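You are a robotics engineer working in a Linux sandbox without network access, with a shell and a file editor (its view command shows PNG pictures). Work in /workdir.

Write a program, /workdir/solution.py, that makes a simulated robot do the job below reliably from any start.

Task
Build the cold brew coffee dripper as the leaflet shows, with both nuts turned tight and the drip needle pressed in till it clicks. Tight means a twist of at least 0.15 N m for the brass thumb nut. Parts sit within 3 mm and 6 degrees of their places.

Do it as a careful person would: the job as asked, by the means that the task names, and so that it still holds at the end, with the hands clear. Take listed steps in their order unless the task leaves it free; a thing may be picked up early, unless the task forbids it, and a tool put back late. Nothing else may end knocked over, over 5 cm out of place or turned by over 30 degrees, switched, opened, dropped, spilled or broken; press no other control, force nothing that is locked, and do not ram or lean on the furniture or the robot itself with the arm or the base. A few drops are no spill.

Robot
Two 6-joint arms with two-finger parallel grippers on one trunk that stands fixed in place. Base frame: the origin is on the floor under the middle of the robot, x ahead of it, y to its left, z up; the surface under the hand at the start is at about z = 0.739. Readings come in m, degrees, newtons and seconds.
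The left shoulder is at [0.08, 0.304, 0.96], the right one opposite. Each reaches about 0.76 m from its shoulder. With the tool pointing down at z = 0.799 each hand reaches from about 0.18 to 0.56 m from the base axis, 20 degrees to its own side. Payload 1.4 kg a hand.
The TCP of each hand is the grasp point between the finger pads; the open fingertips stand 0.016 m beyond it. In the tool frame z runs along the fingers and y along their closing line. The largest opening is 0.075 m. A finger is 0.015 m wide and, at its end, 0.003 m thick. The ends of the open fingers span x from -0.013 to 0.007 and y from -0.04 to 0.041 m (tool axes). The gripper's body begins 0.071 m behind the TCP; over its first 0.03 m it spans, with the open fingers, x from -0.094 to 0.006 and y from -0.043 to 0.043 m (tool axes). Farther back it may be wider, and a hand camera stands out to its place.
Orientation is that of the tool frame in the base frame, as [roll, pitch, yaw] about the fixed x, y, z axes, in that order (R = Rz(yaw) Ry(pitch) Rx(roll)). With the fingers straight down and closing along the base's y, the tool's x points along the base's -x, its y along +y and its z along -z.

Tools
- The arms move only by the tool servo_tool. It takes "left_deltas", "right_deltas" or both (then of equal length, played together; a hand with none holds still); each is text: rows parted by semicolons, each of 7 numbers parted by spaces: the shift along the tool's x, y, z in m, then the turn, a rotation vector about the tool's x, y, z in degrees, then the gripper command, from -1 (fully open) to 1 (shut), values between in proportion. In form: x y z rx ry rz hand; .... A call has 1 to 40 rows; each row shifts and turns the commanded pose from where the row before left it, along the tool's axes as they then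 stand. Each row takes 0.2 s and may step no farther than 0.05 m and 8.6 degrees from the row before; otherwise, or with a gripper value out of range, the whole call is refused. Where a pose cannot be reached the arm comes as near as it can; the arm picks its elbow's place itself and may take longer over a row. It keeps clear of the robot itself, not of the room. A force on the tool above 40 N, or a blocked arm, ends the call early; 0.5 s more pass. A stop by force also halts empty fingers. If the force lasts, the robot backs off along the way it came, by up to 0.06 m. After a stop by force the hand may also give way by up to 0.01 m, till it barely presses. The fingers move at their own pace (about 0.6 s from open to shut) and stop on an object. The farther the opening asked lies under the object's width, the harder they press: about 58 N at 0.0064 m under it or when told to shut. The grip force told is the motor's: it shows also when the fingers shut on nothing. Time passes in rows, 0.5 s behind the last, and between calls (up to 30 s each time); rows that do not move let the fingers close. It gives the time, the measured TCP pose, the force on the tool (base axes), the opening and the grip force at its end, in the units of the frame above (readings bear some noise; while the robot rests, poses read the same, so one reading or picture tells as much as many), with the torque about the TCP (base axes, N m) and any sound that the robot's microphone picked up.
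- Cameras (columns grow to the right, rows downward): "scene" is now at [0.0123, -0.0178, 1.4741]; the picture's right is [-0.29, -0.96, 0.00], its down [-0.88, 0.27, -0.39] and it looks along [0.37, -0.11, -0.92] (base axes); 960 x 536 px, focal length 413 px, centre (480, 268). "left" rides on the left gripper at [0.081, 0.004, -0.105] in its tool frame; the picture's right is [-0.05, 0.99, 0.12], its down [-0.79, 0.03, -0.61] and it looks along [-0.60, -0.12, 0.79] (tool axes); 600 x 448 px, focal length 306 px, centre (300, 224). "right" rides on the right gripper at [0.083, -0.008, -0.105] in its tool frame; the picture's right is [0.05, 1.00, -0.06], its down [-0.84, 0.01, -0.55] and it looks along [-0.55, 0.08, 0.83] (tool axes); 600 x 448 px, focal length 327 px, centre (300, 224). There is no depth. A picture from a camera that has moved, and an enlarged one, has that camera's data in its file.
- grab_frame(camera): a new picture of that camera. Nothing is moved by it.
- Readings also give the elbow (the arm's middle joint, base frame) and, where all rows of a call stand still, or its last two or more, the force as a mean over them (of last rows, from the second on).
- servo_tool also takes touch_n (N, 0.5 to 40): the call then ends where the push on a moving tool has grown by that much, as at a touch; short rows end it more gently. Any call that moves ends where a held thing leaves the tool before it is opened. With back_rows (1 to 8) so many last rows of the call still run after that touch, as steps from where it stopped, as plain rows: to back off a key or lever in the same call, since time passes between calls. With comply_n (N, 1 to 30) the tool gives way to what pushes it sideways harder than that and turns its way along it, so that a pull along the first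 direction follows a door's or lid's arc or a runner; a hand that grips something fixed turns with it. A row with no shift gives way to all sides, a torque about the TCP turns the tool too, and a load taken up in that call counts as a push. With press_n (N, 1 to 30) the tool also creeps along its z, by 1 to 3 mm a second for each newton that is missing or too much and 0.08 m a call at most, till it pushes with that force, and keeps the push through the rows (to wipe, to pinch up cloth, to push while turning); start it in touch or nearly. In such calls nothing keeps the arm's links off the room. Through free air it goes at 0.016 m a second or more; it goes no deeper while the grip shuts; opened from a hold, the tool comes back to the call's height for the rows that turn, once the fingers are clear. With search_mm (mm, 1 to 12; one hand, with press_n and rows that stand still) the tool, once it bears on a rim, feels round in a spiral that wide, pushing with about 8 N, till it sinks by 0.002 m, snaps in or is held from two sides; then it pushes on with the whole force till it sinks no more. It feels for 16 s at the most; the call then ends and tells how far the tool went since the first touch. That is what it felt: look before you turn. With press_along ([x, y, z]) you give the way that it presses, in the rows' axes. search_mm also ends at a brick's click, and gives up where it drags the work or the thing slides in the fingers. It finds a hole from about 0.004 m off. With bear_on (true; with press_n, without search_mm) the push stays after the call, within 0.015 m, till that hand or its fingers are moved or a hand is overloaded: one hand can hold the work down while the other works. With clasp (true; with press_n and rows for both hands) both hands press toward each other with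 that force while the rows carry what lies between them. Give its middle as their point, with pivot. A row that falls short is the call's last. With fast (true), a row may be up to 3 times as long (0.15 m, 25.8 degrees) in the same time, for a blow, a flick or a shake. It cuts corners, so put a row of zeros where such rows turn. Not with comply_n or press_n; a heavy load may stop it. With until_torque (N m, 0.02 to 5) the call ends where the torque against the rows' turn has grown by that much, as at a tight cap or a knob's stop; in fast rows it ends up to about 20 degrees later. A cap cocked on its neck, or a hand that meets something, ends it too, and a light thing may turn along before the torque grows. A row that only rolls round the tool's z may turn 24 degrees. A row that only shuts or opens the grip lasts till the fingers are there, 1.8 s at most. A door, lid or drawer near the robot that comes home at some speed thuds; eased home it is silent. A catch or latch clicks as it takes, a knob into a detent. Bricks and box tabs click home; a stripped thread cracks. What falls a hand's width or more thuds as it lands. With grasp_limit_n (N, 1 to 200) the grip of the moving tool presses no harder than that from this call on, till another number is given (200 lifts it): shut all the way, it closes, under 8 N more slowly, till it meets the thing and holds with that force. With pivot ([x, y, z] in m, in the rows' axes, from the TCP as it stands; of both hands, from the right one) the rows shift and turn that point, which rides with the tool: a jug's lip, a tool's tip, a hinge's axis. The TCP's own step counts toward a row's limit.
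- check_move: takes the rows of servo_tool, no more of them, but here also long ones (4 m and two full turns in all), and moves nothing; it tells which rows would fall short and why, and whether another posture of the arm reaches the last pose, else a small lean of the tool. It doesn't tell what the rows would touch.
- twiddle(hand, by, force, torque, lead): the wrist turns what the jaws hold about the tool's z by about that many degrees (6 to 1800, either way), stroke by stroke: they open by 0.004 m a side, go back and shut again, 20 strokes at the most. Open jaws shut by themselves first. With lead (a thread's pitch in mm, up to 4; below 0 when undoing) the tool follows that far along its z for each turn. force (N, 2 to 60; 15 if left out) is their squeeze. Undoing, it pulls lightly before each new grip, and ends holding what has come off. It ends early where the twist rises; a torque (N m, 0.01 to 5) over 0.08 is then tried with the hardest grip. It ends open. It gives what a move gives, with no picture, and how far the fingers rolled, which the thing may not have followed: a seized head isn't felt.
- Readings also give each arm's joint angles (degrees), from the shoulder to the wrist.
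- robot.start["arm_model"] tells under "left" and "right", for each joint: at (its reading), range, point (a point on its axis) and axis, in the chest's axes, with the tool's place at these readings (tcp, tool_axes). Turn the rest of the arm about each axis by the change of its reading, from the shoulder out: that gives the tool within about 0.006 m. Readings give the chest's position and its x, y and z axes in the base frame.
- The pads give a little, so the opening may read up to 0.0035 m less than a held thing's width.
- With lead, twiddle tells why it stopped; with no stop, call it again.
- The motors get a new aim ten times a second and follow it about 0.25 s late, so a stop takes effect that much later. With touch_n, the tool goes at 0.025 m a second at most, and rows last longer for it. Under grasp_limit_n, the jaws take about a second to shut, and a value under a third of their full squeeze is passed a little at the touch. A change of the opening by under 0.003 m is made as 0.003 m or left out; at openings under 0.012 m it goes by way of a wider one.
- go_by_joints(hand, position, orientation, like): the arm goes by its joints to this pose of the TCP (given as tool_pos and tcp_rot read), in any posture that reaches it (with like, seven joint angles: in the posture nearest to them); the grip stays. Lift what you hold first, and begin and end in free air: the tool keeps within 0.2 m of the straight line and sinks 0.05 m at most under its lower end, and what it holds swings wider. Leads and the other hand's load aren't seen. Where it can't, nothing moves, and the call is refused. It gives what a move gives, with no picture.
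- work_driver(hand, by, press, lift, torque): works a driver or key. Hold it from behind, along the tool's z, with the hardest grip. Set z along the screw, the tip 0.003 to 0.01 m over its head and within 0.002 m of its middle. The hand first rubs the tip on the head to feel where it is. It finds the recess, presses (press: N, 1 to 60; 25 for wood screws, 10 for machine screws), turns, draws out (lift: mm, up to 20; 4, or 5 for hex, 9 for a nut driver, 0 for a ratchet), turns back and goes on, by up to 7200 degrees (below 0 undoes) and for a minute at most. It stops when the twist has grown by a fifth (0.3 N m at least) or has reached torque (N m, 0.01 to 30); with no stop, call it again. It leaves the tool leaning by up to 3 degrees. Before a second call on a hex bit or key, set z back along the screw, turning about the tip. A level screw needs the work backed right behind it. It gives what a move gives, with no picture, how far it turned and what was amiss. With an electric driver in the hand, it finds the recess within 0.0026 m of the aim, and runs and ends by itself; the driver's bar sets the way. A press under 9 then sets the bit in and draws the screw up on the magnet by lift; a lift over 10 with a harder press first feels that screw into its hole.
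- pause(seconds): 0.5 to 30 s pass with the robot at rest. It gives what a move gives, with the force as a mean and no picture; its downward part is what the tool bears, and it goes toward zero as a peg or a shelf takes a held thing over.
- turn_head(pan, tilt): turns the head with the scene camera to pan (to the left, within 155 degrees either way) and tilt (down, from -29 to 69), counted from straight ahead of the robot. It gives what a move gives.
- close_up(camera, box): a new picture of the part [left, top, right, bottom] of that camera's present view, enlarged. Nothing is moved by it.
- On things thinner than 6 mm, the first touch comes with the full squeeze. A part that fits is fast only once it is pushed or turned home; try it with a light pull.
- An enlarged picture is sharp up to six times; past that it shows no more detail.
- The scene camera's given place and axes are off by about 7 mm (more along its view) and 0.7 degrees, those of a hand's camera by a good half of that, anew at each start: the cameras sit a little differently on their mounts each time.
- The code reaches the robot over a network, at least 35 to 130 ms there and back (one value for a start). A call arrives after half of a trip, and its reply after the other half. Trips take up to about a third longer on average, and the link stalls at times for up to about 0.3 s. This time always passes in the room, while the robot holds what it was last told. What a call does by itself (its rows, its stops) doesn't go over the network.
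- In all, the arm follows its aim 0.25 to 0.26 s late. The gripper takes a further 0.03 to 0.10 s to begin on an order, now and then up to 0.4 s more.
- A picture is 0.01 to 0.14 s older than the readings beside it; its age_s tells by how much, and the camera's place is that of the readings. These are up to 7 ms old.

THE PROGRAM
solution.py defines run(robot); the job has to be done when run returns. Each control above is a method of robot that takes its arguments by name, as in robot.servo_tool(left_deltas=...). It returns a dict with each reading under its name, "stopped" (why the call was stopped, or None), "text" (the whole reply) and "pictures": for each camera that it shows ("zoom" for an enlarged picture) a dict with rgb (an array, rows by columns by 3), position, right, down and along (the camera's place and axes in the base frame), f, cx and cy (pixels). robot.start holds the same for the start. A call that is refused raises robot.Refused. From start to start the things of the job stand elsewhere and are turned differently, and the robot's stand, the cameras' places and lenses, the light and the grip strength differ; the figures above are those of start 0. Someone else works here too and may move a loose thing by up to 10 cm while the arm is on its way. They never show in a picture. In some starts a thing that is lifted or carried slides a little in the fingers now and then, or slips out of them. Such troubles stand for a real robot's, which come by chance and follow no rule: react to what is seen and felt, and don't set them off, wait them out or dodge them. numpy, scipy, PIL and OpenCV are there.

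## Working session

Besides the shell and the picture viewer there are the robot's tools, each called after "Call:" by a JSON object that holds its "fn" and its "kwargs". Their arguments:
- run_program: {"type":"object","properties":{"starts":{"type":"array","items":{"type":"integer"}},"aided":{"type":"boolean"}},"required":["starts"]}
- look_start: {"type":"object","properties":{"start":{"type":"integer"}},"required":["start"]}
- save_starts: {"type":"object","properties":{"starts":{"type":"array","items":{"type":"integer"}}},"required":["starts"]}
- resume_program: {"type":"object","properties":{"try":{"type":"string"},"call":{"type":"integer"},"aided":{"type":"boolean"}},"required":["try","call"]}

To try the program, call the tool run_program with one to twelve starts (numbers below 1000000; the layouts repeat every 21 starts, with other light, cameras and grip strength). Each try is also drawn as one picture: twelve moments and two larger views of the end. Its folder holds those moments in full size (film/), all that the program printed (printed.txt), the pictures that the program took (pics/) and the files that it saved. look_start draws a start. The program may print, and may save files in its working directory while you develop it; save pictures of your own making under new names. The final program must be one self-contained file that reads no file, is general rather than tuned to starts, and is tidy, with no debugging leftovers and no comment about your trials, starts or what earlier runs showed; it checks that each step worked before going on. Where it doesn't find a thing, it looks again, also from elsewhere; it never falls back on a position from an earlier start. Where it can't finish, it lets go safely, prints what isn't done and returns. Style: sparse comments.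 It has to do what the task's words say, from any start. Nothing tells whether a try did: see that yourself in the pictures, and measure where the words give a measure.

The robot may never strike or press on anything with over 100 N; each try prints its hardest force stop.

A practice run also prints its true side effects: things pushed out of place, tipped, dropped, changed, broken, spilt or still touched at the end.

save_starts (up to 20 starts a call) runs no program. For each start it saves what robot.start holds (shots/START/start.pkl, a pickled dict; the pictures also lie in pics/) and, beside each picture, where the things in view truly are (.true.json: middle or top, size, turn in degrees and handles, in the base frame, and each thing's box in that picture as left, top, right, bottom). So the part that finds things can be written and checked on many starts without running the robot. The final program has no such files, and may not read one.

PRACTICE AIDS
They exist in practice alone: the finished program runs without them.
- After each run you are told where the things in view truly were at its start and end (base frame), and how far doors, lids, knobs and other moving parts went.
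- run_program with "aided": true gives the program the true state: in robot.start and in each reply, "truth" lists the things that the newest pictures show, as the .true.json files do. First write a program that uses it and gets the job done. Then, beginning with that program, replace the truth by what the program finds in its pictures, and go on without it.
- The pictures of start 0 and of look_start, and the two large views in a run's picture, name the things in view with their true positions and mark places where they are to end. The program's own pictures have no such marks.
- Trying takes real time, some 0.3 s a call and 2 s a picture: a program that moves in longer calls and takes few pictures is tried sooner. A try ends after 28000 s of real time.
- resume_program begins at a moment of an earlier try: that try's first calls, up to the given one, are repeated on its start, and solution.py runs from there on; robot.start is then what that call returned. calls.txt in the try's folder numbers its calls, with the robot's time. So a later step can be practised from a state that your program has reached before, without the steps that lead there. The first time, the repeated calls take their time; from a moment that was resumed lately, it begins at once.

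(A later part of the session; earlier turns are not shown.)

```bash
cd /workdir && cat src/j_choose.py src/i_sight.py
```

```text
from i_sight import *


# ---------------------------------------------------------------- choosing what to move where

LIFT, PLAY = 0.016, 0.6 * MM
RATTLED = spread(0.6, 0.2, 0.25, 0.7)
SLENDER = ('long', 'needle')


def costs_of(grasps):
    return np.array([g.cost for g in grasps])


def outward(p):
    return bearing('left' if p[1] > 0 else 'right', p)


class Tower:
    """The posts and what they carry. Each storey can tip, shear and twist in the play of its posts."""

    STOREYS = (('long', 26, 145), ('short', 155, 225))

    def __init__(self, base):
        self.base, self.belief = base, base.world.belief

    @property
    def parts(self):
        parts = [t for t in self.base.world.things if t.parent is self.base and t.kind not in ('cup', 'beaker', 'funnel')]
        return sorted(parts, key=lambda t: -t.local[2, 3])

    @property
    def top_shelf(self):
        return next(t for t in self.parts if t.kind == 'shelf')

    @property
    def leans(self):
        return any(norm(self.belief.x[t.own[:2]]) > 6 * MM for t in self.parts if t.kind == 'shelf')

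    def loosen(self, sigma):
        for posts, foot, top in self.STOREYS:
            ways = np.zeros((3, len(self.belief.x)))
            for part in self.parts:
                x, _, z = part.local[:3, 3] / MM
                if part.kind == posts:
                    moves = [(0, foot - z, 0, 1, 0, 0), (z - foot, 0, 0, 0, 1, 0), (0, 0, 0, x / (foot - top), 0, 0.5)]
                elif z > top - 20:
                    moves = [(0, foot - z, 0, 1, 0, 0), (top - foot, 0, 0, 0, 0, 0), (0, x, 0, 0, 0, 1)]
                else:
                    continue
                ways[:, part.own] = moves * np.repeat((MM, 1), 3) @ np.kron(np.eye(2), part.local[:3, :3])
            self.belief.P += (ways.T * np.square(sigma)) @ ways

    def knit(self, part, mate, step):
        """Takes in that two parts stay together where the one fits the other."""
        joint = np.array([(step.x or mate.local[0, 3] / MM * (len(step.on) == 2)), 0, step.z + step.snug / 2]) * MM

        def miss(x):
            point = apply(self.base.place(x), joint)
            return np.subtract(*[apply(t.pose(x) @ inv(t.nominal(x)), point) if t.parent else point for t in (part, mate)])[:2] / PLAY

        min(part, mate, key=lambda t: t.shape.reach).loosen(RATTLED * max(0.2, norm(miss(self.belief.x)) - 1.5))
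        self.belief.impose(miss, np.r_[part.own, mate.own])

    def straighten(self):
        for part in self.parts:
            self.belief.fade(part.own, spread(0.5, 0.2, 0.2, 1))
        self.loosen(np.full(3, 0.4 * DEG))


class Planner(Observer):
    def __init__(self, robot):
        super().__init__(robot)
        self.base, self.built = self.world.one('base'), []
        self.tower = Tower(self.base)

    @property
    def step(self):
        return STEPS[len(self.built)]

    def mates_of(self, step):
        return [self.built[k] for k in step.on] or [self.base]

    @property
    def mates(self):
        return self.mates_of(self.step)

    @property
    def seat(self):
        """Where the part of this step belongs, going by the parts that take it."""
        step, mates = self.step, self.mates
        T = self.base.pose() @ frame(np.array([step.x, 0, step.z]) * MM * self.world.scale)
        if step.on:
            tops = [apply(t.place(), UP * t.shape.height) for t in mates]
            T[:2, 3] = np.mean(tops, 0)[:2]
            if len(mates) == 2:
                T[:3, :3] = rz(np.arctan2(*(tops[1] - tops[0])[1::-1]))
            elif step.kind == 'short':
                T[:3, :3] = rz(yaw_of(mates[0].pose()))
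        return T

    @property
    def headroom(self):
        return (self.step.entry * self.world.scale + 14) * MM

    def offset(self, thing):
        """How far the part is from the seat, in mm at nominal size."""
        return (thing.position - self.seat[:3, 3]) / MM / self.world.scale

    def grasps(self, thing, T, rise, home=False, without=(), **how):
        return [Grasps(Room(self.world, arm, [thing, *without], alone=True), thing, T, rise, home, **how) for arm in self.arms]

    def takings(self, thing, **how):
        rise = self.headroom if thing.parent else {'long': 0.024, 'needle': 0.026}.get(thing.kind, LIFT)
        return self.grasps(thing, thing.pose(), rise, **how)

    def free_spots(self, thing, radius, elbow_room):
        """Places on the table, the handiest first."""
        world = self.world
        grid = grid_over([(0.26, -0.56), (0.54, 0.56)], 0.035) + UP * world.table
        free = Room(world, self.arms[0], [thing], alone=True).gaps(with_radii(grid + UP * 0.012, 0.0), 0.2)
        free = np.minimum(free, world.inside_table(grid)) - radius
        appeal = np.minimum(free, elbow_room) - 0.15 * np.linalg.norm(grid[:, :2] - (0.38, 0), axis=1) - (free < 0.012)
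        while appeal.max() > -0.5:
            spot = grid[np.argmax(appeal)]
            appeal[np.linalg.norm(grid - spot, axis=1) < 0.08] = -1
            yield spot

    def stands(self, thing, elbow_room=0.06):
        """Poses in which a part stands firmly on the table."""
        stances = [] if thing.kind in SLENDER else turns(frame(), SYMMETRY.get(thing.kind, 0.1), 46 * DEG)
        return islice((shifted(T, p) for p in self.free_spots(thing, thing.shape.radius, elbow_room) for T in stances), 12)

    def beds(self, thing):
        """Poses in which a part can be laid on its side."""
        for stance in toppled(thing.kind, self.world.scale)[:1]:
            for p in islice(self.free_spots(thing, thing.shape.reach, 0.06), 3):
                yield from (shifted(T, p) for T in turns(frame(R=rz(outward(p))) @ stance, 2 * np.pi, 61 * DEG))

    def on_edge(self, thing, T):
        """The part tipped away from the robot, but only so far that it rocks back to T when let go."""
        shape, a = thing.shape, outward(T[:3, 3])
        foot = np.max(shape.corners[shape.corners[:, 2] < SLACK] @ T[:3, :3].T @ heading(a))
        edge, tip = T[:3, 3] + foot * heading(a), min(np.arctan(foot / shape.skin[:, 2].mean()) / 2, 24 * DEG)
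        return swung(T, rot(tip * heading(a + np.pi / 2)), edge)

    def stops(self, thing):
        """The grasps at the seat and at places on the way, each with what it costs to go on from there."""
        leavings = self.grasps(thing, self.seat, self.headroom, True)
        through = costs_of(leavings)
        yield leavings, 0
        for T in (*self.stands(thing), *(self.beds(thing) if thing.fallen else ())):
            ways = [self.grasps(thing, T, LIFT)]
            onward = np.min(costs_of(ways[0]) + through) + 2
            if thing.fallen and T[2, 2] > 0.5:
                ways.append(self.grasps(thing, self.on_edge(thing, T), LIFT))
            for leavings in ways:
                through = np.minimum(through, costs_of(leavings) + onward)
                yield leavings, onward

    def plan(self, takings, stops):
        """The cheapest way to bring one of the things to one of the stops: the thing and its two grasps."""
        best, enough = (np.inf,), min(g.cost.min() for pair in takings.values() for g in pair)
        for rank, (leavings, onward) in enumerate(stops if np.isfinite(enough) else ()):
            for thing in takings:
                for taking, leaving in zip(takings[thing], leavings):
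                    whim = self.world.rng.uniform(0, 1.5 * max(0, self.setbacks - 1), len(taking.cost))
                    cost = taking.cost + leaving.cost + onward + whim
                    k = np.argmin(cost)
                    if cost[k] < best[0]:
                        best = (cost[k], thing, taking.best[k], leaving.best[k])
            enough += 1 if rank else 6 + min(12, *(g.cost.min() for g in leavings))
            if best[0] <= enough:
                break
        note('plan', list(takings)[0].kind, best[0], *([best[2].arm.name, (best[2].arm.posture(best[2].tool) / DEG).round(), 'lean', np.arccos(-best[2].tool[2, 2]) / DEG, np.arccos(-best[3].tool[2, 2]) / DEG, 'home' if best[3].home else best[3].part[:3, 2:].T.ravel()] if len(best) > 1 else []))  # DEV
        return best[1:]

    def plan_pinch(self, thing):
        """A plan to bring a hollow part nearer by its rim, which reaches farther than a grasp across it."""
        if thing.kind not in HOLLOW:
            return ()
        pinches, room = rim_pinches(thing.kind, self.world.scale), Room(self.world, self.arms[0], [thing], alone=True)
        takings, holds = self.takings(thing, holds=pinches, width=RIM), np.array([squared(T) for T in pinches])
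        for taking, (k, hold) in product(takings, enumerate(holds)):
            tipped = apply(taking.best[k].tool @ inv(hold), thing.shape.skin * self.world.scale)
            taking.cost[k] += 0 if room.gaps(with_radii(tipped, 3 * MM)).min() > 0 else np.inf
        return self.plan({thing: takings}, ((self.grasps(thing, T, LIFT, holds=holds, width=RIM), 0) for T in self.stands(thing)))

    def plan_shift(self, thing):
        """A plan to move a toppled part to a handier place, held wherever the fingers can get at it."""
        if not thing.fallen:
            return ()
        places = [(leavings[0].pose, onward) for leavings, onward in self.stops(thing) if 0 < onward < np.inf]
        for width, holds in odd_holds(thing.kind, self.world.scale):
            grasps = partial(self.grasps, thing, rise=LIFT, holds=holds, width=width)
            plan = self.plan({thing: grasps(thing.pose())}, ((grasps(T), onward) for T, onward in places))
            if plan:
                return plan
        return ()

    def plan_room(self, thing):
        """A plan to set aside a part that keeps the hands from this one or from its seat."""
        def cost(without):
            rest = costs_of(self.grasps(thing, self.seat, self.headroom, True, without)).min() if walled_in else through
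            return np.min(costs_of(self.takings(thing, without=without)) + rest)

        through = np.min([costs_of(leavings) + onward for leavings, onward in self.stops(thing)], 0)
        walled_in = np.isinf(through.min())
        spot = self.seat[:3, 3] if walled_in else thing.middle
        others = [t for t in self.world.loose() if t.kind not in (*FITTINGS, *SLENDER) and t is not thing]
        others = sorted(others, key=lambda t: norm((t.middle - spot)[:2]) - t.shape.height / 2)[:5]
        for count in (1, 2, 3):
            groups = {group: cost(group) for group in combinations(others, count)}
            for other in dict.fromkeys(t for group in sorted(groups, key=groups.get) if groups[group] < 50 for t in group):
                plan = self.plan({other: self.takings(other)}, ((self.grasps(other, T, LIFT), 0) for T in self.stands(other, 0.13)))
                if plan:
                    return plan
        return ()

    def plan_drag(self, thing, count=5000):
        """An arm, the pose in which its shut fingers bear on a low part, and the way along which they draw it."""
        world, rng, skin = self.world, self.world.rng, apply(thing.place(), thing.shape.skin)
        found = [(np.inf,)]
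        for arm in self.arms if thing.fallen or thing.shape.height < 1.4 * thing.shape.radius else ():
            room, out = Room(world, arm, [thing], alone=True), bearing(arm.name, thing.middle)
            axes = tool_axes(rng.normal(out, 0.3, count), rng.uniform(0, 1.2, count)) @ rz(rng.integers(-1, 2, count) * np.pi / 2)
            tools = frame(rng.choice(skin, count) + rng.normal(0, 5 * MM, (count, 3)), axes) @ frame(-TIPS)
            tools = tools[arm.leeway(arm.posture(raised(tools, 0.02))) > 2 * DEG]
            tools = tools[arm.leeway(arm.posture(tools)) > 2 * DEG]

            def depth(poses):
                return -room.only(thing, thing.pose()).gaps(moved_balls(poses, hand_balls(0))).min(-1, initial=1)

            tools = tools[np.maximum(depth(raised(tools, 4 * MM)), depth(raised(tools, 12 * MM))) < 0][:500]
            for way in 0.045 * rz(out + np.arange(12) * np.pi / 6)[..., 0]:
                free = [room.gaps(with_radii(skin + t * way, 0.0)).min() for t in (0, 0.3, 0.6, 1)]
                if min(free[1:]) < min(free[0] - MM, 0) or world.inside_table(thing.middle + way) < 0.08:
                    continue
                bite = np.minimum([depth(shifted(tools, t * way)) for t in (0.1, 0.17)], 5 * MM).mean(0)
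                q = arm.posture(np.array([shifted(tools[bite > 2.5 * MM], t * way) for t in (0, 0.5, 1)]))
                usable = np.all((arm.leeway(q) > 2 * DEG) & (room.clearance(q, 0) > 3 * MM), 0)
                remote = abs(norm((thing.middle + way - shoulder(arm.name))[:2]) - 0.36) - min(free[-1], 0.025)
                found += [(remote - 8 * b, arm, T, way) for b, T in zip(bite[bite > 2.5 * MM][usable], arm.tool(q[0, usable]))]
        note('drag', thing.kind, len(found))  # DEV
        return min(found, key=lambda row: row[0])[1:]

    def plan_righting(self):
        """A part and a grasp by which a free hand can bring the leaning tower upright."""
        parts = self.tower.parts
        for thing in [t for t in parts if t in self.built and t.kind not in ('filter', 'nut', 'needle')]:
            takings = self.grasps(thing, thing.pose(), 0)
            for arm, taking in zip(self.arms, takings):
                taking.cost += np.inf if arm.load else 0
            plan = self.plan({thing: takings}, [(self.grasps(thing, thing.nominal(), 0, without=parts), 0)])
            if plan:
                return plan[:2]
        return ()

    def plan_leaving(self, arm, reluctance):
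        """How the held part can be left as it now sits in the fingers: in its seat, or else on the table."""
        thing, room = arm.load, Room(self.world, arm, alone=True)
        as_held = partial(Grasps, room, thing, holds=np.array([inv(thing.pose()) @ arm.pose()]), width=arm.gap + MM)
        ways = [(6 + k / 2, as_held(T, LIFT)) for k, T in enumerate(self.stands(thing))]
        ways += [(14, as_held(self.on_edge(thing, T), LIFT)) for T in self.stands(thing)]
        ways += [(18, as_held(T, LIFT)) for T in self.beds(thing)]
        if thing.kind == self.step.kind and not self.base.lost:
            ways.append((reluctance + 20 * self.tower.leans, as_held(self.seat, self.headroom, True)))
        if not any(np.isfinite(grasps.cost[0]) for _, grasps in ways):
            raise Setback(f'there is no way to put the {thing.kind} down')
        extra, grasps = min(ways, key=lambda way: way[0] + way[1].cost[0])
        note('leaving', thing.kind, extra + grasps.cost[0], grasps.best[0].home)  # DEV
        return grasps.best[0]
from h_arm import *


# ---------------------------------------------------------------- looking

LOOKOUTS = np.array([(4, 7, 91, 81, 0, -9), (-8, -10, 107, 66, -12, -35), (-22, 49, 27, 72, 0, 0), (-46, 1, 97, 78, 3, 41)])


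class Observer:
    """Keeps the world's belief in step with what the cameras show."""

    def __init__(self, robot):
        self.robot, self.world = robot, World(robot.start, Arm)
        self.arms = list(self.world.arms.values())
        self.views = {name: Picture(data, name) for name, data in robot.start['pictures'].items()}
        self.heard, self.setbacks = '', 0
        for arm in self.arms:
            arm.connect(self.call)

    def call(self, tool, **arguments):
        try:
            reply = getattr(self.robot, tool)(**arguments)
        except self.robot.Refused as refusal:
            raise Setback(f'the robot refused {tool}: {refusal}') from refusal
        self.heard += str(reply.get('heard', ''))
        if 'left_tool_pos' in reply:
            for arm in self.arms:
                arm.take_readings(reply)
        if tool == 'servo_tool' and (reply['stopped'] or 'out of reach' in reply['text']):
            for arm in self.arms:
                arm.berth += 5 * MM * (f'{arm.name} hand out of reach' in reply['text'])
                arm.stay()
            raise Stopped(reply['stopped'] or 'the arm fell short')
        return reply

    def whole(self, camera):
        self.raw = self.call('grab_frame', camera=camera)['pictures'][camera]
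        self.views[camera] = Picture(self.raw, camera)
        return self.views[camera]

    def close_up(self, camera, points):
        """An enlarged picture of these points."""
        view, arm = self.views[camera], self.world.arms.get(camera)
        P = apply(inv(arm.pose() @ arm.mount if arm else self.world.camera(view)), points)
        uv = np.clip(view.project(P), 0, view.size)
        half = view.size / 2 * np.clip(np.max((np.ptp(uv, axis=0) + 30) / view.size), 0.4 if arm else 0.2, 1)
        if half[0] > 0.42 * view.size[0]:
            return self.whole(camera)
        middle = np.clip((uv.min(0) + uv.max(0)) / 2, half, view.size - half)
        box = [float(value) for value in (*(middle - half), *(middle + half))]
        return Picture(self.call('close_up', camera=camera, box=box)['pictures']['zoom'], camera)

    def mosaic(self):
        """The whole table, from enlarged parts of the scene camera's view."""
        view = self.whole('scene')
        near = view.project(apply(inv(view.told), (0.16, 0, self.world.table)))[1]
        half, tiles = view.size / 6, []
        for row in (1, 2.85):
            for column in (-1.88, 0, 1.88):
                middle = np.clip((view.size[0] / 2 + column * half[0], near - row * half[1]), half, view.size - half)
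                box = [float(value) for value in (*(middle - half), *(middle + half))]
                tiles.append(self.call('close_up', camera='scene', box=box)['pictures']['zoom'])
        return Picture(stitch(self.raw, tiles), 'scene')

    def pictures(self, arm, points):
        """Close-ups from the arm's camera and, unless the points are hidden from it, from the scene camera."""
        scene = self.views['scene']
        seen = unhidden(apply(inv(self.world.camera(scene)), evenly(points, 60)), self.world.blockers(scene, self.world.things))
        return [self.close_up(camera, points) for camera in (arm.name, 'scene')[:1 + (seen.mean() > 0.1)]]

    def sight(self, pictures, things, *doubts, least=0.55, toll=0.03):
        """Fits the things to the pictures; each doubt tells how far some things may have shifted."""
        world, tried = self.world, []
        before = world.belief.P.copy()
        for k, doubt in enumerate(({}, *doubts)):
            world.belief.P = before.copy()
            for thing, sigma in doubt.items():
                thing.loosen(sigma)
            fit = world.fit(pictures, things)
            expected = 8 + sum(len(t.support) * CLARITY.get(things[t.index].kind, 1) for t in fit.traces)
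            tried.append((np.prod(fit.support()) / expected - toll * k, fit, world.belief.P))
            if tried[-1][0] > 0.74 - 0.08 * k and fit.x @ fit.x < 12 + 20 * k:
                break
        mark, fit, world.belief.P = max(tried, key=lambda row: row[0])
        import dev; dev.sighted(self, pictures, things, tried, fit)  # DEV
        if mark < least - 0.03 * min(self.setbacks, 5):
            world.belief.P = before
            return False
        world.accept(fit)
        return True

    def go(self, arm, goal, opening=None):
        """Takes the arm to a posture, round whatever is in the way."""
        gap = arm.gap if opening is None else max(arm.gap, opening)
        load = np.zeros((0, 4))
        if arm.load:
            load = with_radii(apply(inv(arm.pose()) @ arm.load.place(), evenly(arm.load.shape.skin, 90)), 1 * MM)
        path = Room(self.world, arm).route(arm.aim, goal, gap, load)
        if path is None:
            raise Setback('there is no free way for the arm')
        arm.opening = arm.opening if opening is None else opening
        arm.travel(path)

    def park(self, *arms):
        for arm in arms:
            if np.abs(arm.aim - arm.parked).max() > 0.2:
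                self.go(arm, arm.parked, None if arm.load else OPEN)

    def look_around(self, arm, stray=0):
        """Looks over the table from several postures, which also tells the arm's joint errors."""
        world, side = self.world, SIDE[arm.name]
        for q in LOOKOUTS * (side, 1, 1, 1, 1, side):
            q = (q + world.rng.normal(0, stray, 6) * (1, 0, 0, 0, 0, 1) - world.rng.uniform(0, stray) * np.eye(6)[3]) * DEG
            if arm.leeway(q) < 0 or Room(world, arm).clearance(q, OPEN) < 0.025:
                continue
            self.go(arm, q)
            picture = self.whole(arm.name)
            back = inv(world.camera(picture))
            seen = [t for t in world.known() if t.kind not in (*FITTINGS, *GLASS) and picture.shows(apply(back, t.middle), 25)]
            seen = sorted(seen, key=lambda t: -t.shape.reach / norm(apply(back, t.middle)))[:8]
            if seen:
                self.sight([picture], seen, {}, {})
            if len(world.known()) < len(world.things):
                Finder(world, picture).find_lost()
        self.park(arm)

    def survey(self):
        world = self.world
        for arm in self.arms:
            world.fit_fingers(self.views[arm.name])
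            arm.travel([arm.aim, arm.parked])
        self.call('turn_head', pan=0, tilt=56)
        self.call('pause', seconds=0.5)
        finder = Finder(world, self.mosaic())
        finder.find_lost()
        for arm in self.arms:
            self.look_around(arm)
        finder.find_lost(lenient=True)
        unseen = [t for t in world.things if t.lost and t.kind not in FITTINGS]
        for thing in unseen:
            thing.lose()
        if unseen:
            self.search()
        world.belief.loosen(SCALE, 0.008)

    def search(self):
        """Looks over the table from the head and, while a part is missing, with the hands' cameras."""
        def missing():
            return {t.kind for t in self.world.things if t.lost and t.astray}

        self.park(*self.arms)
        finder = Finder(self.world, self.mosaic())
        finder.review()
        for arm in self.arms:
            if missing() and not arm.load:
                self.look_around(arm, min(6 * self.setbacks + 4, 22))
        finder.find_lost(lenient=True, kinds=missing())
```

```bash
cd /workdir && cat src/g_plan.py src/h_arm.py
```

```text
from f_find import *


# ---------------------------------------------------------------- planning

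# Width of each part where it is held, and the heights over its foot that suit the fingertips, in mm.
GRIPS = {'cup': (60, (15, 23)), 'beaker': (52, (55, 72)), 'funnel': (56, (10, 15)), 'long': (22, (100, 120)),
         'shelf': (13.5, (2.5,)), 'amber': (54, (36, 52)), 'filter': (12, (39, 43)), 'dish': (56, (9, 12)),
         'short': (22, (42, 58)), 'nut': (24.4, (4, 6)), 'flask': (60, (42, 62)), 'needle': (12.6, (82,)),
         'lid': (60, (9, 11))}
SHELF_WALL, RIM = 29.25, 3.5 * MM
HOLLOW = ('cup', 'beaker', 'funnel', 'amber', 'dish', 'flask')
# The leaflet's steps, in mm: the part, its place along the base, the height of its foot over the base's foot, how far
# over that it first passes another part, where the snug fit begins, and the earlier steps whose parts take it.
Step = namedtuple('Step', 'kind x z entry snug on')
STEPS = [Step(*row) for row in (
    ('cup', 0, 12, 14, 14, ()), ('beaker', 0, 16, 28, 28, (0,)), ('funnel', 0, 93, 8, 8, (1,)),
    ('long', -SPAN, 13, 13, 13, ()), ('long', SPAN, 13, 13, 13, ()), ('shelf', 0, 145, 23, 23, (3, 4)),
    ('amber', 0, 127, 28, 28, (5,)), ('filter', 0, 131, 59, 30, (6,)), ('dish', 0, 184, 6, 6, (6,)),
    ('short', -SPAN, 155, 13, 13, (3,)), ('short', SPAN, 155, 13, 13, (4,)), ('shelf', 0, 225, 20, 20, (9, 10)),
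    ('nut', -SPAN, 241, 5, 5, (9,)), ('nut', SPAN, 241, 5, 5, (10,)), ('flask', 0, 213, 22, 22, (11,)),
    ('needle', 0, 217, 73, 12, (14,)), ('lid', 0, 284, 31, 31, (14,)))]
NUT_TRAVEL, PITCH = 6, 1
TIGHT, HARDEST_PUSH, STRETCHED = 0.27, 30, 48 * DEG


def grip_across(lean):
    """The tool's pose when it has an upright body between its fingertips at the origin."""
    deeper = np.sign(lean) * np.interp(abs(lean) / DEG, (30, 55, 70, 80), (0, 4.5, 4.5, 3)) * MM
    return frame((deeper, 0, 0), tool_axes(0, lean)) @ frame((np.interp(lean % np.pi, (0, 40 * DEG), (2.5 * MM, -2 * MM)), 0, -0.016))


def styles(kind, size):
    """Ways to hold a part, as tool poses in its frame, and what each costs."""
    found = []
    for lean in np.array([0, 8, 16, 24, 31, 37, 43, 48, 52, 55, 58, 61, 65, 70, 80, 90, 105, -75, -90]) * DEG:
        tips = grip_across(lean)
        for k, height in enumerate(GRIPS[kind][1]):
            cost = ((lean - 10 * DEG) / (45 * DEG)) ** 2 + 0.3 * k
            if kind == 'shelf':
                found += [(frame(R=rz(a * DEG)) @ shifted(tips, np.array([0, side * SHELF_WALL, height]) * MM * size),
                           cost + abs(a) / 40) for side in (-1, 1) for a in (-14, 0, 14) if 0 <= lean < 60 * DEG]
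            else:
                found.append((raised(tips, height * MM * size), cost))
    return [np.array(column) for column in zip(*found)]


def odd_holds(kind, size):
    """For each stretch of a toppled part, its width and the holds there that do for shifting it."""
    profile = SHAPES[kind].pieces[0].outer.profile * size
    leans = [(lean - back) * DEG for lean in (32, 40, 50, 62, 75, 90, 105, 120) for back in (0, 180)]
    for (radius, low), (_, high) in zip(profile, profile[1:]):
        if high - low > 2.5 * MM:
            heights = np.linspace(low, high, 3 + 2 * int((high - low) / 0.02))[1::2]
            yield 2 * radius, np.array([raised(grip_across(lean), height) for lean in leans for height in heights])


def rim_pinches(kind, size):
    """Tool poses in a hollow part's frame that have its rim between the fingers, most of them aslant."""
    shape = SHAPES[kind]
    return np.array([frame((0, side * (shape.radius * size - 1.5 * MM), shape.height * size - 8 * MM),
                           rx(-side * slant * DEG) @ tool_axes(0, lean * DEG)) @ frame(-PADS)
                     for side, lean, slant in product((-1, 1), (-20, 0, 20, 40), (0, 14, 24, 32, 38, 44, 50, 56))])


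def squared(hold):
    """The hold that comes of a slanted pinch once the part has tipped flat against the pads."""
    middle, closing = apply(hold, PADS), hold[:3, 1]
    return swung(hold, rot(unit(np.cross(UP, closing)) * np.arcsin(closing[2])), middle)


class Room:
    """What an arm can run into."""

    def __init__(self, world, arm, but=(), alone=False):
        self.world, self.arm = world, arm
        self.items = [(t.shape, t.pose(), world.size_of(t.kind)) for t in world.known(but) if not t.held]
        self.items.append((TRUNK, np.eye(4), 1.0))
        for other in () if alone else set(world.arms.values()) - {arm}:
            balls = other.balls()[FINGER_BALLS - 12:] + (0, 0, 0, 0.02)
            self.items.append((Shape(Balls(np.vstack([balls, (*other.pose()[:3, 3], 0.06)]))), np.eye(4), 1.0))

    def only(self, thing, T):
        room = copy(self)
        room.items = [(thing.shape, T, self.world.size_of(thing.kind))]
        return room

    def gaps(self, balls, far=0.04):
        """Distance from each ball to the nearest thing."""
        flat = balls.reshape(-1, 4)
        P, r = flat[:, :3], flat[:, 3]
        nearest = np.full(len(P), far)
        low, high = P.min(0, initial=9) - 0.05 - far, P.max(0, initial=-9) + 0.05 + far
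        for shape, T, size in self.items:
            middle, half = apply(T, shape.middle * size), np.abs(T[:3, :3]) @ (shape.high - shape.middle) * size
            if np.all(middle + half > low) and np.all(middle - half < high):
                k = np.flatnonzero(P[:, 2] - r - nearest < middle[2] + half[2])
                k = k[np.max(np.abs(P[k] - middle) - half, 1) < r[k] + nearest[k]]
                if len(k):
                    nearest[k] = np.minimum(nearest[k], shape.distance(apply(inv(T), P[k]) / size) * size - r[k])
        return nearest.reshape(balls.shape[:-1])

    def clearance(self, q, gap, load=np.zeros((0, 4))):
        """The least room round the arm in each posture; the fingers may come nearer the table than the rest."""
        balls = self.arm.balls(q, gap, load)
        over_table = balls[..., 2] - balls[..., 3] - self.world.table
        over_table[..., :FINGER_BALLS] *= 6
        room = np.minimum(self.gaps(balls), over_table)
        room[..., FINGER_BALLS:] -= 3 * MM
        room[..., -LINK_BALLS:] -= 5 * MM
        return np.minimum(room.min(-1), 3 * self.arm.self_gap(q))

    def passable(self, path, gap, load, margin, ends):
        """Whether the joint path keeps the margin, which shrinks toward ends that lie closer to things."""
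        q = self.arm.subdivide(path, 0.012, 4 * DEG)
        at = self.arm.tool(q)[:, :3, 3]
        for end, clearance in ends:
            way = np.linalg.norm(at - self.arm.tool(end)[:3, 3], axis=1) + 0.05 * np.abs(q - end).max(1)
            margin = np.minimum(margin, clearance - 1.5 * MM + 0.15 * way)
        return bool(np.all(self.clearance(q, gap, load) > margin))

    def route(self, start, goal, gap, load):
        """Postures that lead from start to goal, or None."""
        arm, rng = self.arm, self.world.rng
        ends = [(q, float(self.clearance(q, gap, load))) for q in (start, goal)]
        for margin, count in ((0.025, 60), (0.015, 150), (0.007, 300)):
            def free(*path):
                return self.passable(path, gap, load, margin, ends)

            if free(start, goal):
                return [start, goal]
            share = np.clip(rng.uniform(-0.4, 1.4, (6 * count, 1)), 0, 1)
            T = arm.tool(start + share * (goal - start))
            out = unit((T[:, :3, 3] - shoulder(arm.name)) * (1, 1, 0))
            bold = rng.uniform(0.1, 1, (len(T), 1))
            shift = UP * rng.uniform(0, 0.25, (len(T), 1)) - out * rng.uniform(0, 0.15, (len(T), 1)) + rng.normal(0, 0.04, (len(T), 3))
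            via = arm.posture(shifted(T, bold * shift))
            via[:, 3] = np.minimum(via[:, 3], JOINT_HIGH[3] - 9 * DEG)
            via = via[arm.leeway(via) > 2 * DEG]
            via = via[self.clearance(via, gap, load) > margin][:count]
            via = sorted(via, key=lambda q: arm.way(start, q) + arm.way(q, goal))
            firsts, lasts = [], []
            for q in via:
                first, last = free(start, q), free(q, goal)
                if first and last:
                    return [start, q, goal]
                firsts, lasts = firsts + [q] * first, lasts + [q] * last
                for a, b in [(q, b) for b in lasts[-4:] if first] + [(a, q) for a in firsts[-4:] if last]:
                    if free(a, b):
                        return [start, a, b, goal]
        return None


# The tool's pose at the part, the part's pose, the open hand's pose clear of it, the width that is held, the opening,
# the lift that frees the part, and whether this is where the part belongs.
Grasp = namedtuple('Grasp', 'arm tool part clear width opening rise home')


class Grasps:
    """For each way to hold a thing, the best side from which an arm takes or leaves it at one pose."""

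    def __init__(self, room, thing, T, rise, home=False, holds=None, width=None):
        arm, size, kind = room.arm, room.world.size_of(thing.kind), thing.kind
        holds, cost = styles(kind, size) if holds is None else (holds, np.zeros(len(holds)))
        width = width or GRIPS[kind][0] * MM * size
        opening = min(OPEN, width + (0.008 if home else 0.016) + 0.014 * np.abs(holds[:, 2, 1]).max())
        if kind in SYMMETRY:
            sides = np.arange(0, 6.2, SYMMETRY[kind])
        elif 25 * DEG < tilt_of(T) < 155 * DEG:
            sides = np.arctan2(T[2, 1], T[2, 0]) + np.arange(0, 6.2, 15 * DEG)
        else:
            sides = bearing(arm.name, T[:3, 3]) - yaw_of(T) + np.arange(0, 6.2, 15 * DEG)
        parts = T @ frame(R=rz(sides))
        tools = parts @ holds[:, None]
        total = cost[:, None] + 12 * tools[..., 2, 1] ** 2
        total[np.abs(tools[..., 2, 1] - holds[:, None, 2, 1]) > 0.55] = np.inf
        itself = room.only(thing, T)

        def toll(poses, gap, live, loaded=False):
            """What it costs to be there, for the worst of the poses."""
            tolls = np.where(live, 0.0, np.inf)
            for pose in poses:
                q = arm.posture(pose)
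                leeway = arm.leeway(q)
                tolls[leeway < 2 * DEG] = np.inf
                k = np.isfinite(tolls)
                clear = room.clearance(q[k], gap)
                if not loaded:
                    clear = np.minimum(clear, 6 * itself.gaps(arm.balls(q[k], gap), 0.006).min(-1, initial=1))
                tight = np.where(clear > 1 * MM, 4 * np.exp(-np.abs(clear) / 0.005), np.inf) + 3 * np.exp(-leeway[k] / (5 * DEG))
                tolls[k] = np.maximum(tolls[k], tight + (q[k, 4] / 1.1) ** 2 + (q[k, 5] / 2.5) ** 2)
            return tolls

        total += toll([tools], opening, np.isfinite(total))
        if kind == 'needle' and home:
            q = arm.posture(tools)
            lead = HARDEST_PUSH * arm.wind_up(q, T[:3, 3])
            total += np.abs(lead).max(-1) / (10 * DEG) + np.maximum(0, 1 - arm.leeway(q + lead) / (2 * DEG))
        total += 0.5 * toll([raised(tools, rise), raised(tools, rise / 2)], width, np.isfinite(total), True)
        tips = tools[..., :3, 3] + 0.016 * tools[..., :3, 2]
        over = (apply(T, thing.shape.corners * size)[:, 2].max() - tips[..., 2:]) + max(0.022, 0.6 * rise * (kind == 'filter'))
        back = -tools[..., :3, 2]
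        beside = (thing.shape.radius * size + 0.03) / (np.linalg.norm(back[..., :2], axis=-1, keepdims=True) + 1e-6)
        ways = np.array([back * np.minimum(over / np.maximum(back[..., 2:], 0.1), beside), UP * over])
        tolls = np.array([toll([shifted(tools, way * t) for t in (1, 0.6, 0.3)], opening, np.isfinite(total)) for way in ways])
        total += 0.5 * tolls.min(0)
        self.pose, self.cost = T, total.min(1)
        clear = shifted(tools, np.where((tolls[0] <= tolls[1])[..., None], *ways))
        self.best = [Grasp(arm, tools[k, s], parts[s], clear[k, s], width, opening, rise, home)
                     for k, s in enumerate(total.argmin(1))]
from g_plan import *


# ---------------------------------------------------------------- moving

class Setback(Exception):
    """A step didn't go as planned and has to be begun again."""


class Stopped(Setback):
    """The robot ended a move early."""


class Astray(Setback):
    """A thing isn't where it was thought to be."""


class Arm(Limb):
    """Moves by true poses, which it turns into the poses that have to be commanded."""

    FRICTION = np.array([0.05, 0.3, 0.12, 0.45, 0.45, 0.48]) * DEG
    LAG = np.array([0, 0, 0, 0.45, 0.45, 0.45])
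    STIFFNESS = np.array([400, 400, 400, 10, 10, 10])

    def connect(self, call):
        self.call, self.opening, self.load = call, OPEN, None
        self.command = self.read
        self.relax()

    def relax(self):
        """Takes the place where the arm has got to as the place where it is meant to be."""
        self.meant, self.sense, self.trim = self.q, np.zeros(6), np.zeros(6)

    @property
    def aim(self):
        """The true posture that the present command stands for."""
        return self.meant + self.error(self.levers_at(self.meant))

    @property
    def parked(self):
        a = SIDE[self.name] * 65 * DEG
        return inverse(self.name, frame(shoulder(self.name) + 0.25 * heading(a) + UP * 0.05, tool_axes(a, 0)))

    def send(self, commands, **options):
        """Each command is a pose or a new opening of the fingers."""
        rows, now, stride = [], self.command, np.array([0.048, 8.3 * DEG]) * (3 if options.get('fast') else 1)
        for T in commands:
            if np.isscalar(T):
                self.opening, T = T, now
            last, count = now, 1 + int(np.max(gap_between(now, T) / stride))
            for k in range(count):
                D = inv(now) @ blend(last, T, (k + 1) / count)
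                shift, turn = D[:3, 3].round(4), (rotvec(D[:3, :3]) / DEG).round(2)
                now = now @ frame(shift, rot(turn * DEG))
                rows.append((' '.join(f'{value:.4f}' for value in (*shift, *turn, 1 - 2 * self.opening / OPEN)), now))
        for k in range(0, len(rows), 40):
            texts, poses = zip(*rows[k:k + 40])
            self.call('servo_tool', **{self.name + '_deltas': '; '.join(texts)}, **options)
            self.command = poses[-1]

    def stay(self):
        """Makes the place where the arm stands its command."""
        self.command = self.read
        self.relax()
        position, orientation, like = self.told
        with suppress(Setback):
            self.call('go_by_joints', hand=self.name, position=position, orientation=orientation, like=like)

    def follow(self, postures, opening=None, **options):
        """Goes through these true postures, one in each row, with each joint's command ahead by its friction and lag."""
        aims = []
        for q in self.angles_to_read(np.array(postures)):
            self.sense, self.meant = np.clip(self.sense + (q - self.meant) / (0.25 * DEG), -1, 1), q
            aims.append(q + self.sense * self.FRICTION + self.trim)
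        aims += self.LAG * np.diff(aims, axis=0, append=aims[-1:])
        self.send([opening] * (opening is not None) + list(forward(self.name, np.clip(aims, JOINT_LOW, JOINT_HIGH))), **options)

    def travel(self, path):
        postures = []
        for a, b in zip(path, path[1:]):
            stretch = self.subdivide(np.array([a, b]), 0.032 if self.load else 0.042, 7.5 * DEG)
            postures += [(2 * a + stretch[1]) / 3, *(stretch[1:-1]), (stretch[-2] + 2 * b) / 3, b]
        self.trim = np.zeros(6)
        self.follow(postures + postures[-1:])

    def straight(self, start, *poses, step):
        """Postures from pose to pose, at most `step` apart."""
        way = []
        for A, B in zip((start,) + poses, poses):
            count = 1 + int(np.max(np.divide(gap_between(A, B), (step, 6 * DEG))))
            way += [blend(A, B, (k + 1) / count) for k in range(count)]
        return list(self.posture(np.array(way)))

    def line(self, *poses, step=0.012, **options):
        postures = self.straight(self.tool(self.aim), *poses, step=step)
        self.follow(postures + postures[-1:], **options)

    def stroke(self, T, run_up=0.007 * UP):
        """Comes to T with every joint from one side. What that misses by repeats, and is allowed for from then on."""
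        start = self.posture(shifted(T, run_up)) + np.array([0.35, 0, 0, 0, -0.7, 0.7]) * DEG
        postures = self.straight(self.tool(self.aim), self.tool(start), step=0.01)
        self.follow(postures + list(start + np.outer((0, 0.35, 0.65, 0.87, 1, 1), self.posture(T) - start)))

    def learn(self):
        self.trim = np.clip(self.trim + 0.8 * (self.meant - self.q), -1.5 * DEG, 1.5 * DEG)

    def settle(self, T, within, run_up=0.007 * UP):
        for k in range(4):
            self.stroke(T, run_up)
            miss = apply(self.pose(), TIPS) - apply(T, TIPS)
            note('   settle', miss / MM, gap_between(T, self.pose())[1] / DEG, self.trim / DEG)  # DEV
            if norm(miss) < within * (1 + k / 3):
                return
            if norm(miss) > 6 * MM:
                raise Setback("something is in the hand's way")
            self.learn()

    @contextmanager
    def way_back(self):
        """If the work inside fails, takes the hand straight back to where that began."""
        start = self.tool(self.aim)
        try:
            yield
        except Setback:
            with suppress(Setback):
                self.ease()
                self.line(start, step=0.008)
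            raise

    def jaws(self, opening, squeeze=200):
        self.send([opening], grasp_limit_n=squeeze)
        return self.gap

    def ease(self, *opening):
        """Takes the strain out of the joints, so that the hand doesn't jump when the fingers open."""
        self.relax()
        self.send([blend(self.command, self.read, 0.5), self.read, self.read, *opening])

    def wind_up(self, q, point):
        """How far the soft joints' commands must lead for each newton of straight downward push at a point."""
        _, points, axes = chain(self.name, q)
        return -np.cross(axes, point - points)[..., 2] / self.STIFFNESS

    def press(self, T, point, more):
        """Aims at T and pushes down on the point by so many newtons more."""
        q = self.posture(T)
        self.trim = self.trim + more * self.wind_up(q, point)
        self.trim[3:] += 0.5 * np.clip(self.meant - self.q, -DEG, DEG)[3:]
        self.follow([q] * 3)

    @property
    def twisting(self):
        """The clockwise torque on what is held: the mean of what the wrist's lag and the motors tell beyond friction."""
        axes = chain(self.name, self.q)[2][4:, 2]
        by_lag = -axes @ ((self.meant + self.trim - self.q) * self.STIFFNESS)[4:] / (axes @ axes)
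        return (by_lag + self.torque[2] - self.FRICTION[5] * self.STIFFNESS[5]) / 2
```

```bash
cd /workdir; cat src/dev.py; cat exp/main.py exp/drop.py exp/res.py exp/tr.py
```

```text
import sys, time, os, pickle, re, numpy as np, cv2
np.set_printoptions(precision=2,suppress=True,linewidth=220)
TIME={};LIMIT=3000;BEAT=time.time();OUT=None;REC=None;N=0;STOP=99;T0=time.time()
def note(*a):
    global OUT
    if OUT is None: OUT=open('say.txt','w')
    print('%d/%.0f/%.0f'%(REC.n,REC.t,time.time()-T0) if REC else '',*[('%.3g'%x if isinstance(x,float) else re.sub(r'\[ +','[',re.sub(' +',' ',str(x))) if isinstance(x,np.ndarray) else x) for x in a],file=OUT,flush=True)
class Done(BaseException): pass
def watchdog():
    import faulthandler
    while time.time()-BEAT<240 and time.time()-T0<LIMIT: time.sleep(2)
    faulthandler.dump_traceback(open('hang.txt','w'));os._exit(3)
class Rec:
    def __init__(s, robot):
        global REC
        s._r=robot; s.start=robot.start; s.Refused=robot.Refused; s.n=0; s.t=robot.start.get('time_s',0); s.f=open('log.pkl','wb'); s.last=robot.start;REC=s;s.truth={}
        s._put('start',{},robot.start)
        import threading;threading.Thread(target=watchdog,daemon=True).start()
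    def _put(s,name,kw,r):
        global BEAT;BEAT=time.time()
        d={k:v for k,v in r.items() if k!='pictures'};d['real']=time.time()-T0;d['took']=dict(TIME)
        d['pictures']={c:{k:v for k,v in p.items() if k!='rgb'} for c,p in r['pictures'].items()}
        pickle.dump((s.n,name,kw,d),s.f); s.f.flush()
        if r.get('truth'): s.truth=r['truth']
    def __getattr__(s,name):
        def call(**kw):
            t0=time.time();r=getattr(s._r,name)(**kw);TIME[name]=TIME.get(name,0)+time.time()-t0;s.n+=1; s._put(name,kw,r);s.t=r.get('time_s',s.t)
            if 'left_tool_pos' in r: s.last=r
            if r.get('stopped'): note('STOP',r['stopped'][:110])
            for l in r['text'].splitlines():
                if re.search('sound|heard|click|thud|crack',l): note('SOUND',l[:150])
            return r
        return call
def sighted(job,pictures,things,tried,fit):
    global N
    w=job.world;x=w.outcome(fit);t=things[0];N+=1
    arm=w.arms.get(pictures[0].camera)
    from a_geom import inv,apply
    rel=lambda x: t.pose(x)[:3,3]-(arm.pose(x)[:3,3] if arm else 0)
    note('    sight#%d'%N,','.join(t.kind for t in things),' '.join('%.2f'%r[0] for r in tried),' '.join('%.2f/%d'%fit.support(view=v) for v in range(len(pictures))),'z2 %.0f'%(fit.x@fit.x),'d',(rel(x)-rel(w.belief.x))*1000)
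    ims=[]
    for v,p in enumerate(pictures):
        im=p.rgb.copy()
        for tr in fit.traces:
            if tr.view==v:
                for u,s in zip(tr.uv,tr.support): cv2.circle(im,tuple((u*8).round().astype(int).tolist()),6,(0,255,0) if s>.4 else (255,0,0),-1,cv2.LINE_AA,3)
        ims.append(cv2.resize(im,None,fx=448/im.shape[0],fy=448/im.shape[0],interpolation=cv2.INTER_AREA))
    os.makedirs('ov',exist_ok=True);cv2.imwrite('ov_%03d.jpg'%N,np.hstack(ims)[...,::-1])
def checkpoint(job):
    r=job.robot;job.robot=None
    for v in job.views.values():
        for k in ('tones','hues','pyramid'): v.__dict__.pop(k,None)
    import gzip
    keep={k:v.rgb for k,v in job.views.items()};raw=job.raw;job.raw=None
    for v in job.views.values(): v.rgb=None
    pickle.dump(job,gzip.open('state_%d.pkl'%REC.n,'wb',1));job.robot=r;job.raw=raw
    for k,v in job.views.items(): v.rgb=keep[k]
    note('== checkpoint',len(job.built),'s %.4f table %.4f real %.0f'%(job.world.scale,job.world.table,time.time()-T0),'cpu %.0f'%time.process_time(),{k:round(v) for k,v in TIME.items()})
    truth(job)
    if len(job.built)>=STOP: raise Done
def truth(job):
    T=REC.truth if REC else [];b=[t for t in T if 'base' in t['name']]
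    if b:
        b=b[0];s=b['size'][0]/.2;a=np.radians(b['yaw']);R=np.array([[np.cos(a),np.sin(a)],[-np.sin(a),np.cos(a)]])
        note('   truth s %.3f'%s,b['centre'],b['yaw'],*['%s %s %s t%.0f%s;'%(t['name'].split()[-1],(d*1000/s).round(),((np.array(t['foot_top_z'])-b['foot_top_z'][0])*1000/s).round(1),t.get('tilt',0),' y%.0f'%((t['yaw']-b['yaw']+45)%90-45) if 'post' in t['name'] or 'shelf' in t['name'] else '') for t in T[::-1] if t is not b and np.all(np.abs(d:=R@(np.array(t['centre'])-b['centre'])[:2])<(.1,.06))])
def restore(f,robot=None):
    import gzip
    job=pickle.load(gzip.open(f,'rb'));job.robot=robot
    from c_shapes import SHAPES
    for t in job.world.things: t.shape=SHAPES[t.kind]
    for a in job.world.arms.values(): a.levers=a.levers_at(a.q)
    import j_choose;job.tower=j_choose.Tower(job.base)
    if REC: REC.n=int(f.split('_')[-1][:-4])
    return job
def final(job):
    note('== final',len(job.built),'real %.0f'%(time.time()-T0),'cpu %.0f'%time.process_time(),{k:round(v) for k,v in TIME.items()})
    if REC and not job.base.lost:
        import numpy as np
        p=job.close_up('scene',np.vstack([t.corners for t in [job.base]+job.built]));cv2.imwrite('final.jpg',p.rgb[...,::-1]);truth(job)

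def setback(job):
    if REC and job.setbacks>=7: final(job);raise Done
import sys; sys.path.insert(0,'/workdir/src')
import k_build, dev, traceback
dev.LIMIT=5400
def run(robot):
    try: k_build.run(robot)
    except dev.Done: pass
    except Exception: dev.note(traceback.format_exc());print(traceback.format_exc()[-600:])
import sys; sys.path.insert(0,'/workdir/src')
import k_build, dev, traceback
from k_build import *
dev.LIMIT=3300
KINDS_P={'cup':.15,'beaker':.4,'funnel':.3,'long':.3,'shelf':.3,'amber':.4,'filter':.5,'dish':.3,'short':.3,'nut':.25,'flask':.4,'needle':.6,'lid':.4}
def install(robot,chance=KINDS_P,nuts=False):
    rng=np.random.default_rng(int(abs(robot.start['left_tool_pos'][0])*1e4)+int(robot.start['pictures']['scene']['f']*100))
    travel,pick=Arm.travel,Builder.pick;state={'due':None,'done':set()}
    def new_pick(job,thing,grasp):
        pick(job,thing,grasp);k=len(job.built)
        if k not in state['done']:
            state['done'].add(k)
            if rng.random()<chance.get(thing.kind,0): state['due']=grasp.arm
    def new_travel(arm,path):
        if state['due'] is not arm or not arm.load: return travel(arm,path)
        state['due']=None;call=arm.call;key=arm.name+'_deltas'
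        def hook(tool,**kw):
            rows=[r.split() for r in kw[key].split(';')];far=np.cumsum([norm(np.array(r[:3],float)) for r in rows])
            k=min(int(np.searchsorted(far,rng.uniform(.07,.13))),len(rows)-2)
            for r in rows[k:]: r[6]='%.3f'%max(-1,1-2*(arm.gap+.012)/OPEN)
            arm.call=call
            call(tool,**{key:'; '.join(' '.join(r) for r in rows[:k+2])})
            call(tool,**{key:'0 0 0 0 0 0 1'})
            note('SETBACK forced drop',arm.load.kind,arm.pose()[:3,3],arm.gap)
            for a in arm.load.world.arms.values(): a.stay()
            raise Stopped('dropped')
        arm.call=hook
        try: travel(arm,path)
        finally: arm.call=call
    Arm.travel,Builder.pick=new_travel,new_pick
    if not nuts: NutTurner.run=lambda s:None
def run(robot):
    install(robot)
    try: k_build.run(robot)
    except dev.Done: pass
    except Exception: dev.note(traceback.format_exc());print(traceback.format_exc()[-600:])
import sys; sys.path.insert(0,'/workdir/src')
from k_build import *
import dev, traceback
def resume(robot,f,n=None):
    robot=dev.Rec(robot);job=dev.restore('/workdir/runs/'+f+'.pkl',robot)
    if n:
        robot.n=n
        for a in job.arms: a.take_readings(robot.start);a.opening=a.gap
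        for a in job.arms: a.stay()
    return job
def steps(job,count):
    try:
        for _ in range(count): job.do_step()
        job.stand_back();dev.final(job)
    except Exception: note(traceback.format_exc());print(traceback.format_exc()[-600:])
"""tr.py run a b names...: the true places at these calls"""
import pickle,sys,numpy as np
f=open('runs/%s/log.pkl'%sys.argv[1],'rb');last=''
while True:
    try: n,name,kw,r=pickle.load(f)
    except EOFError: break
    if int(sys.argv[2])<=n<=int(sys.argv[3]):
        s=' | '.join('%s %s %s t%s y%.0f'%(t['name'].split()[0 if 'post' in t['name'] else -1],(np.array(t['centre'])[:2]*1000).round().astype(int),round(t['foot_top_z'][0]*1000,1),t.get('tilt'),t['yaw']) for t in r.get('truth') or [] if any(k in t['name'] for k in sys.argv[4:]))
        if s and s!=last: print(n,s);last=s
```

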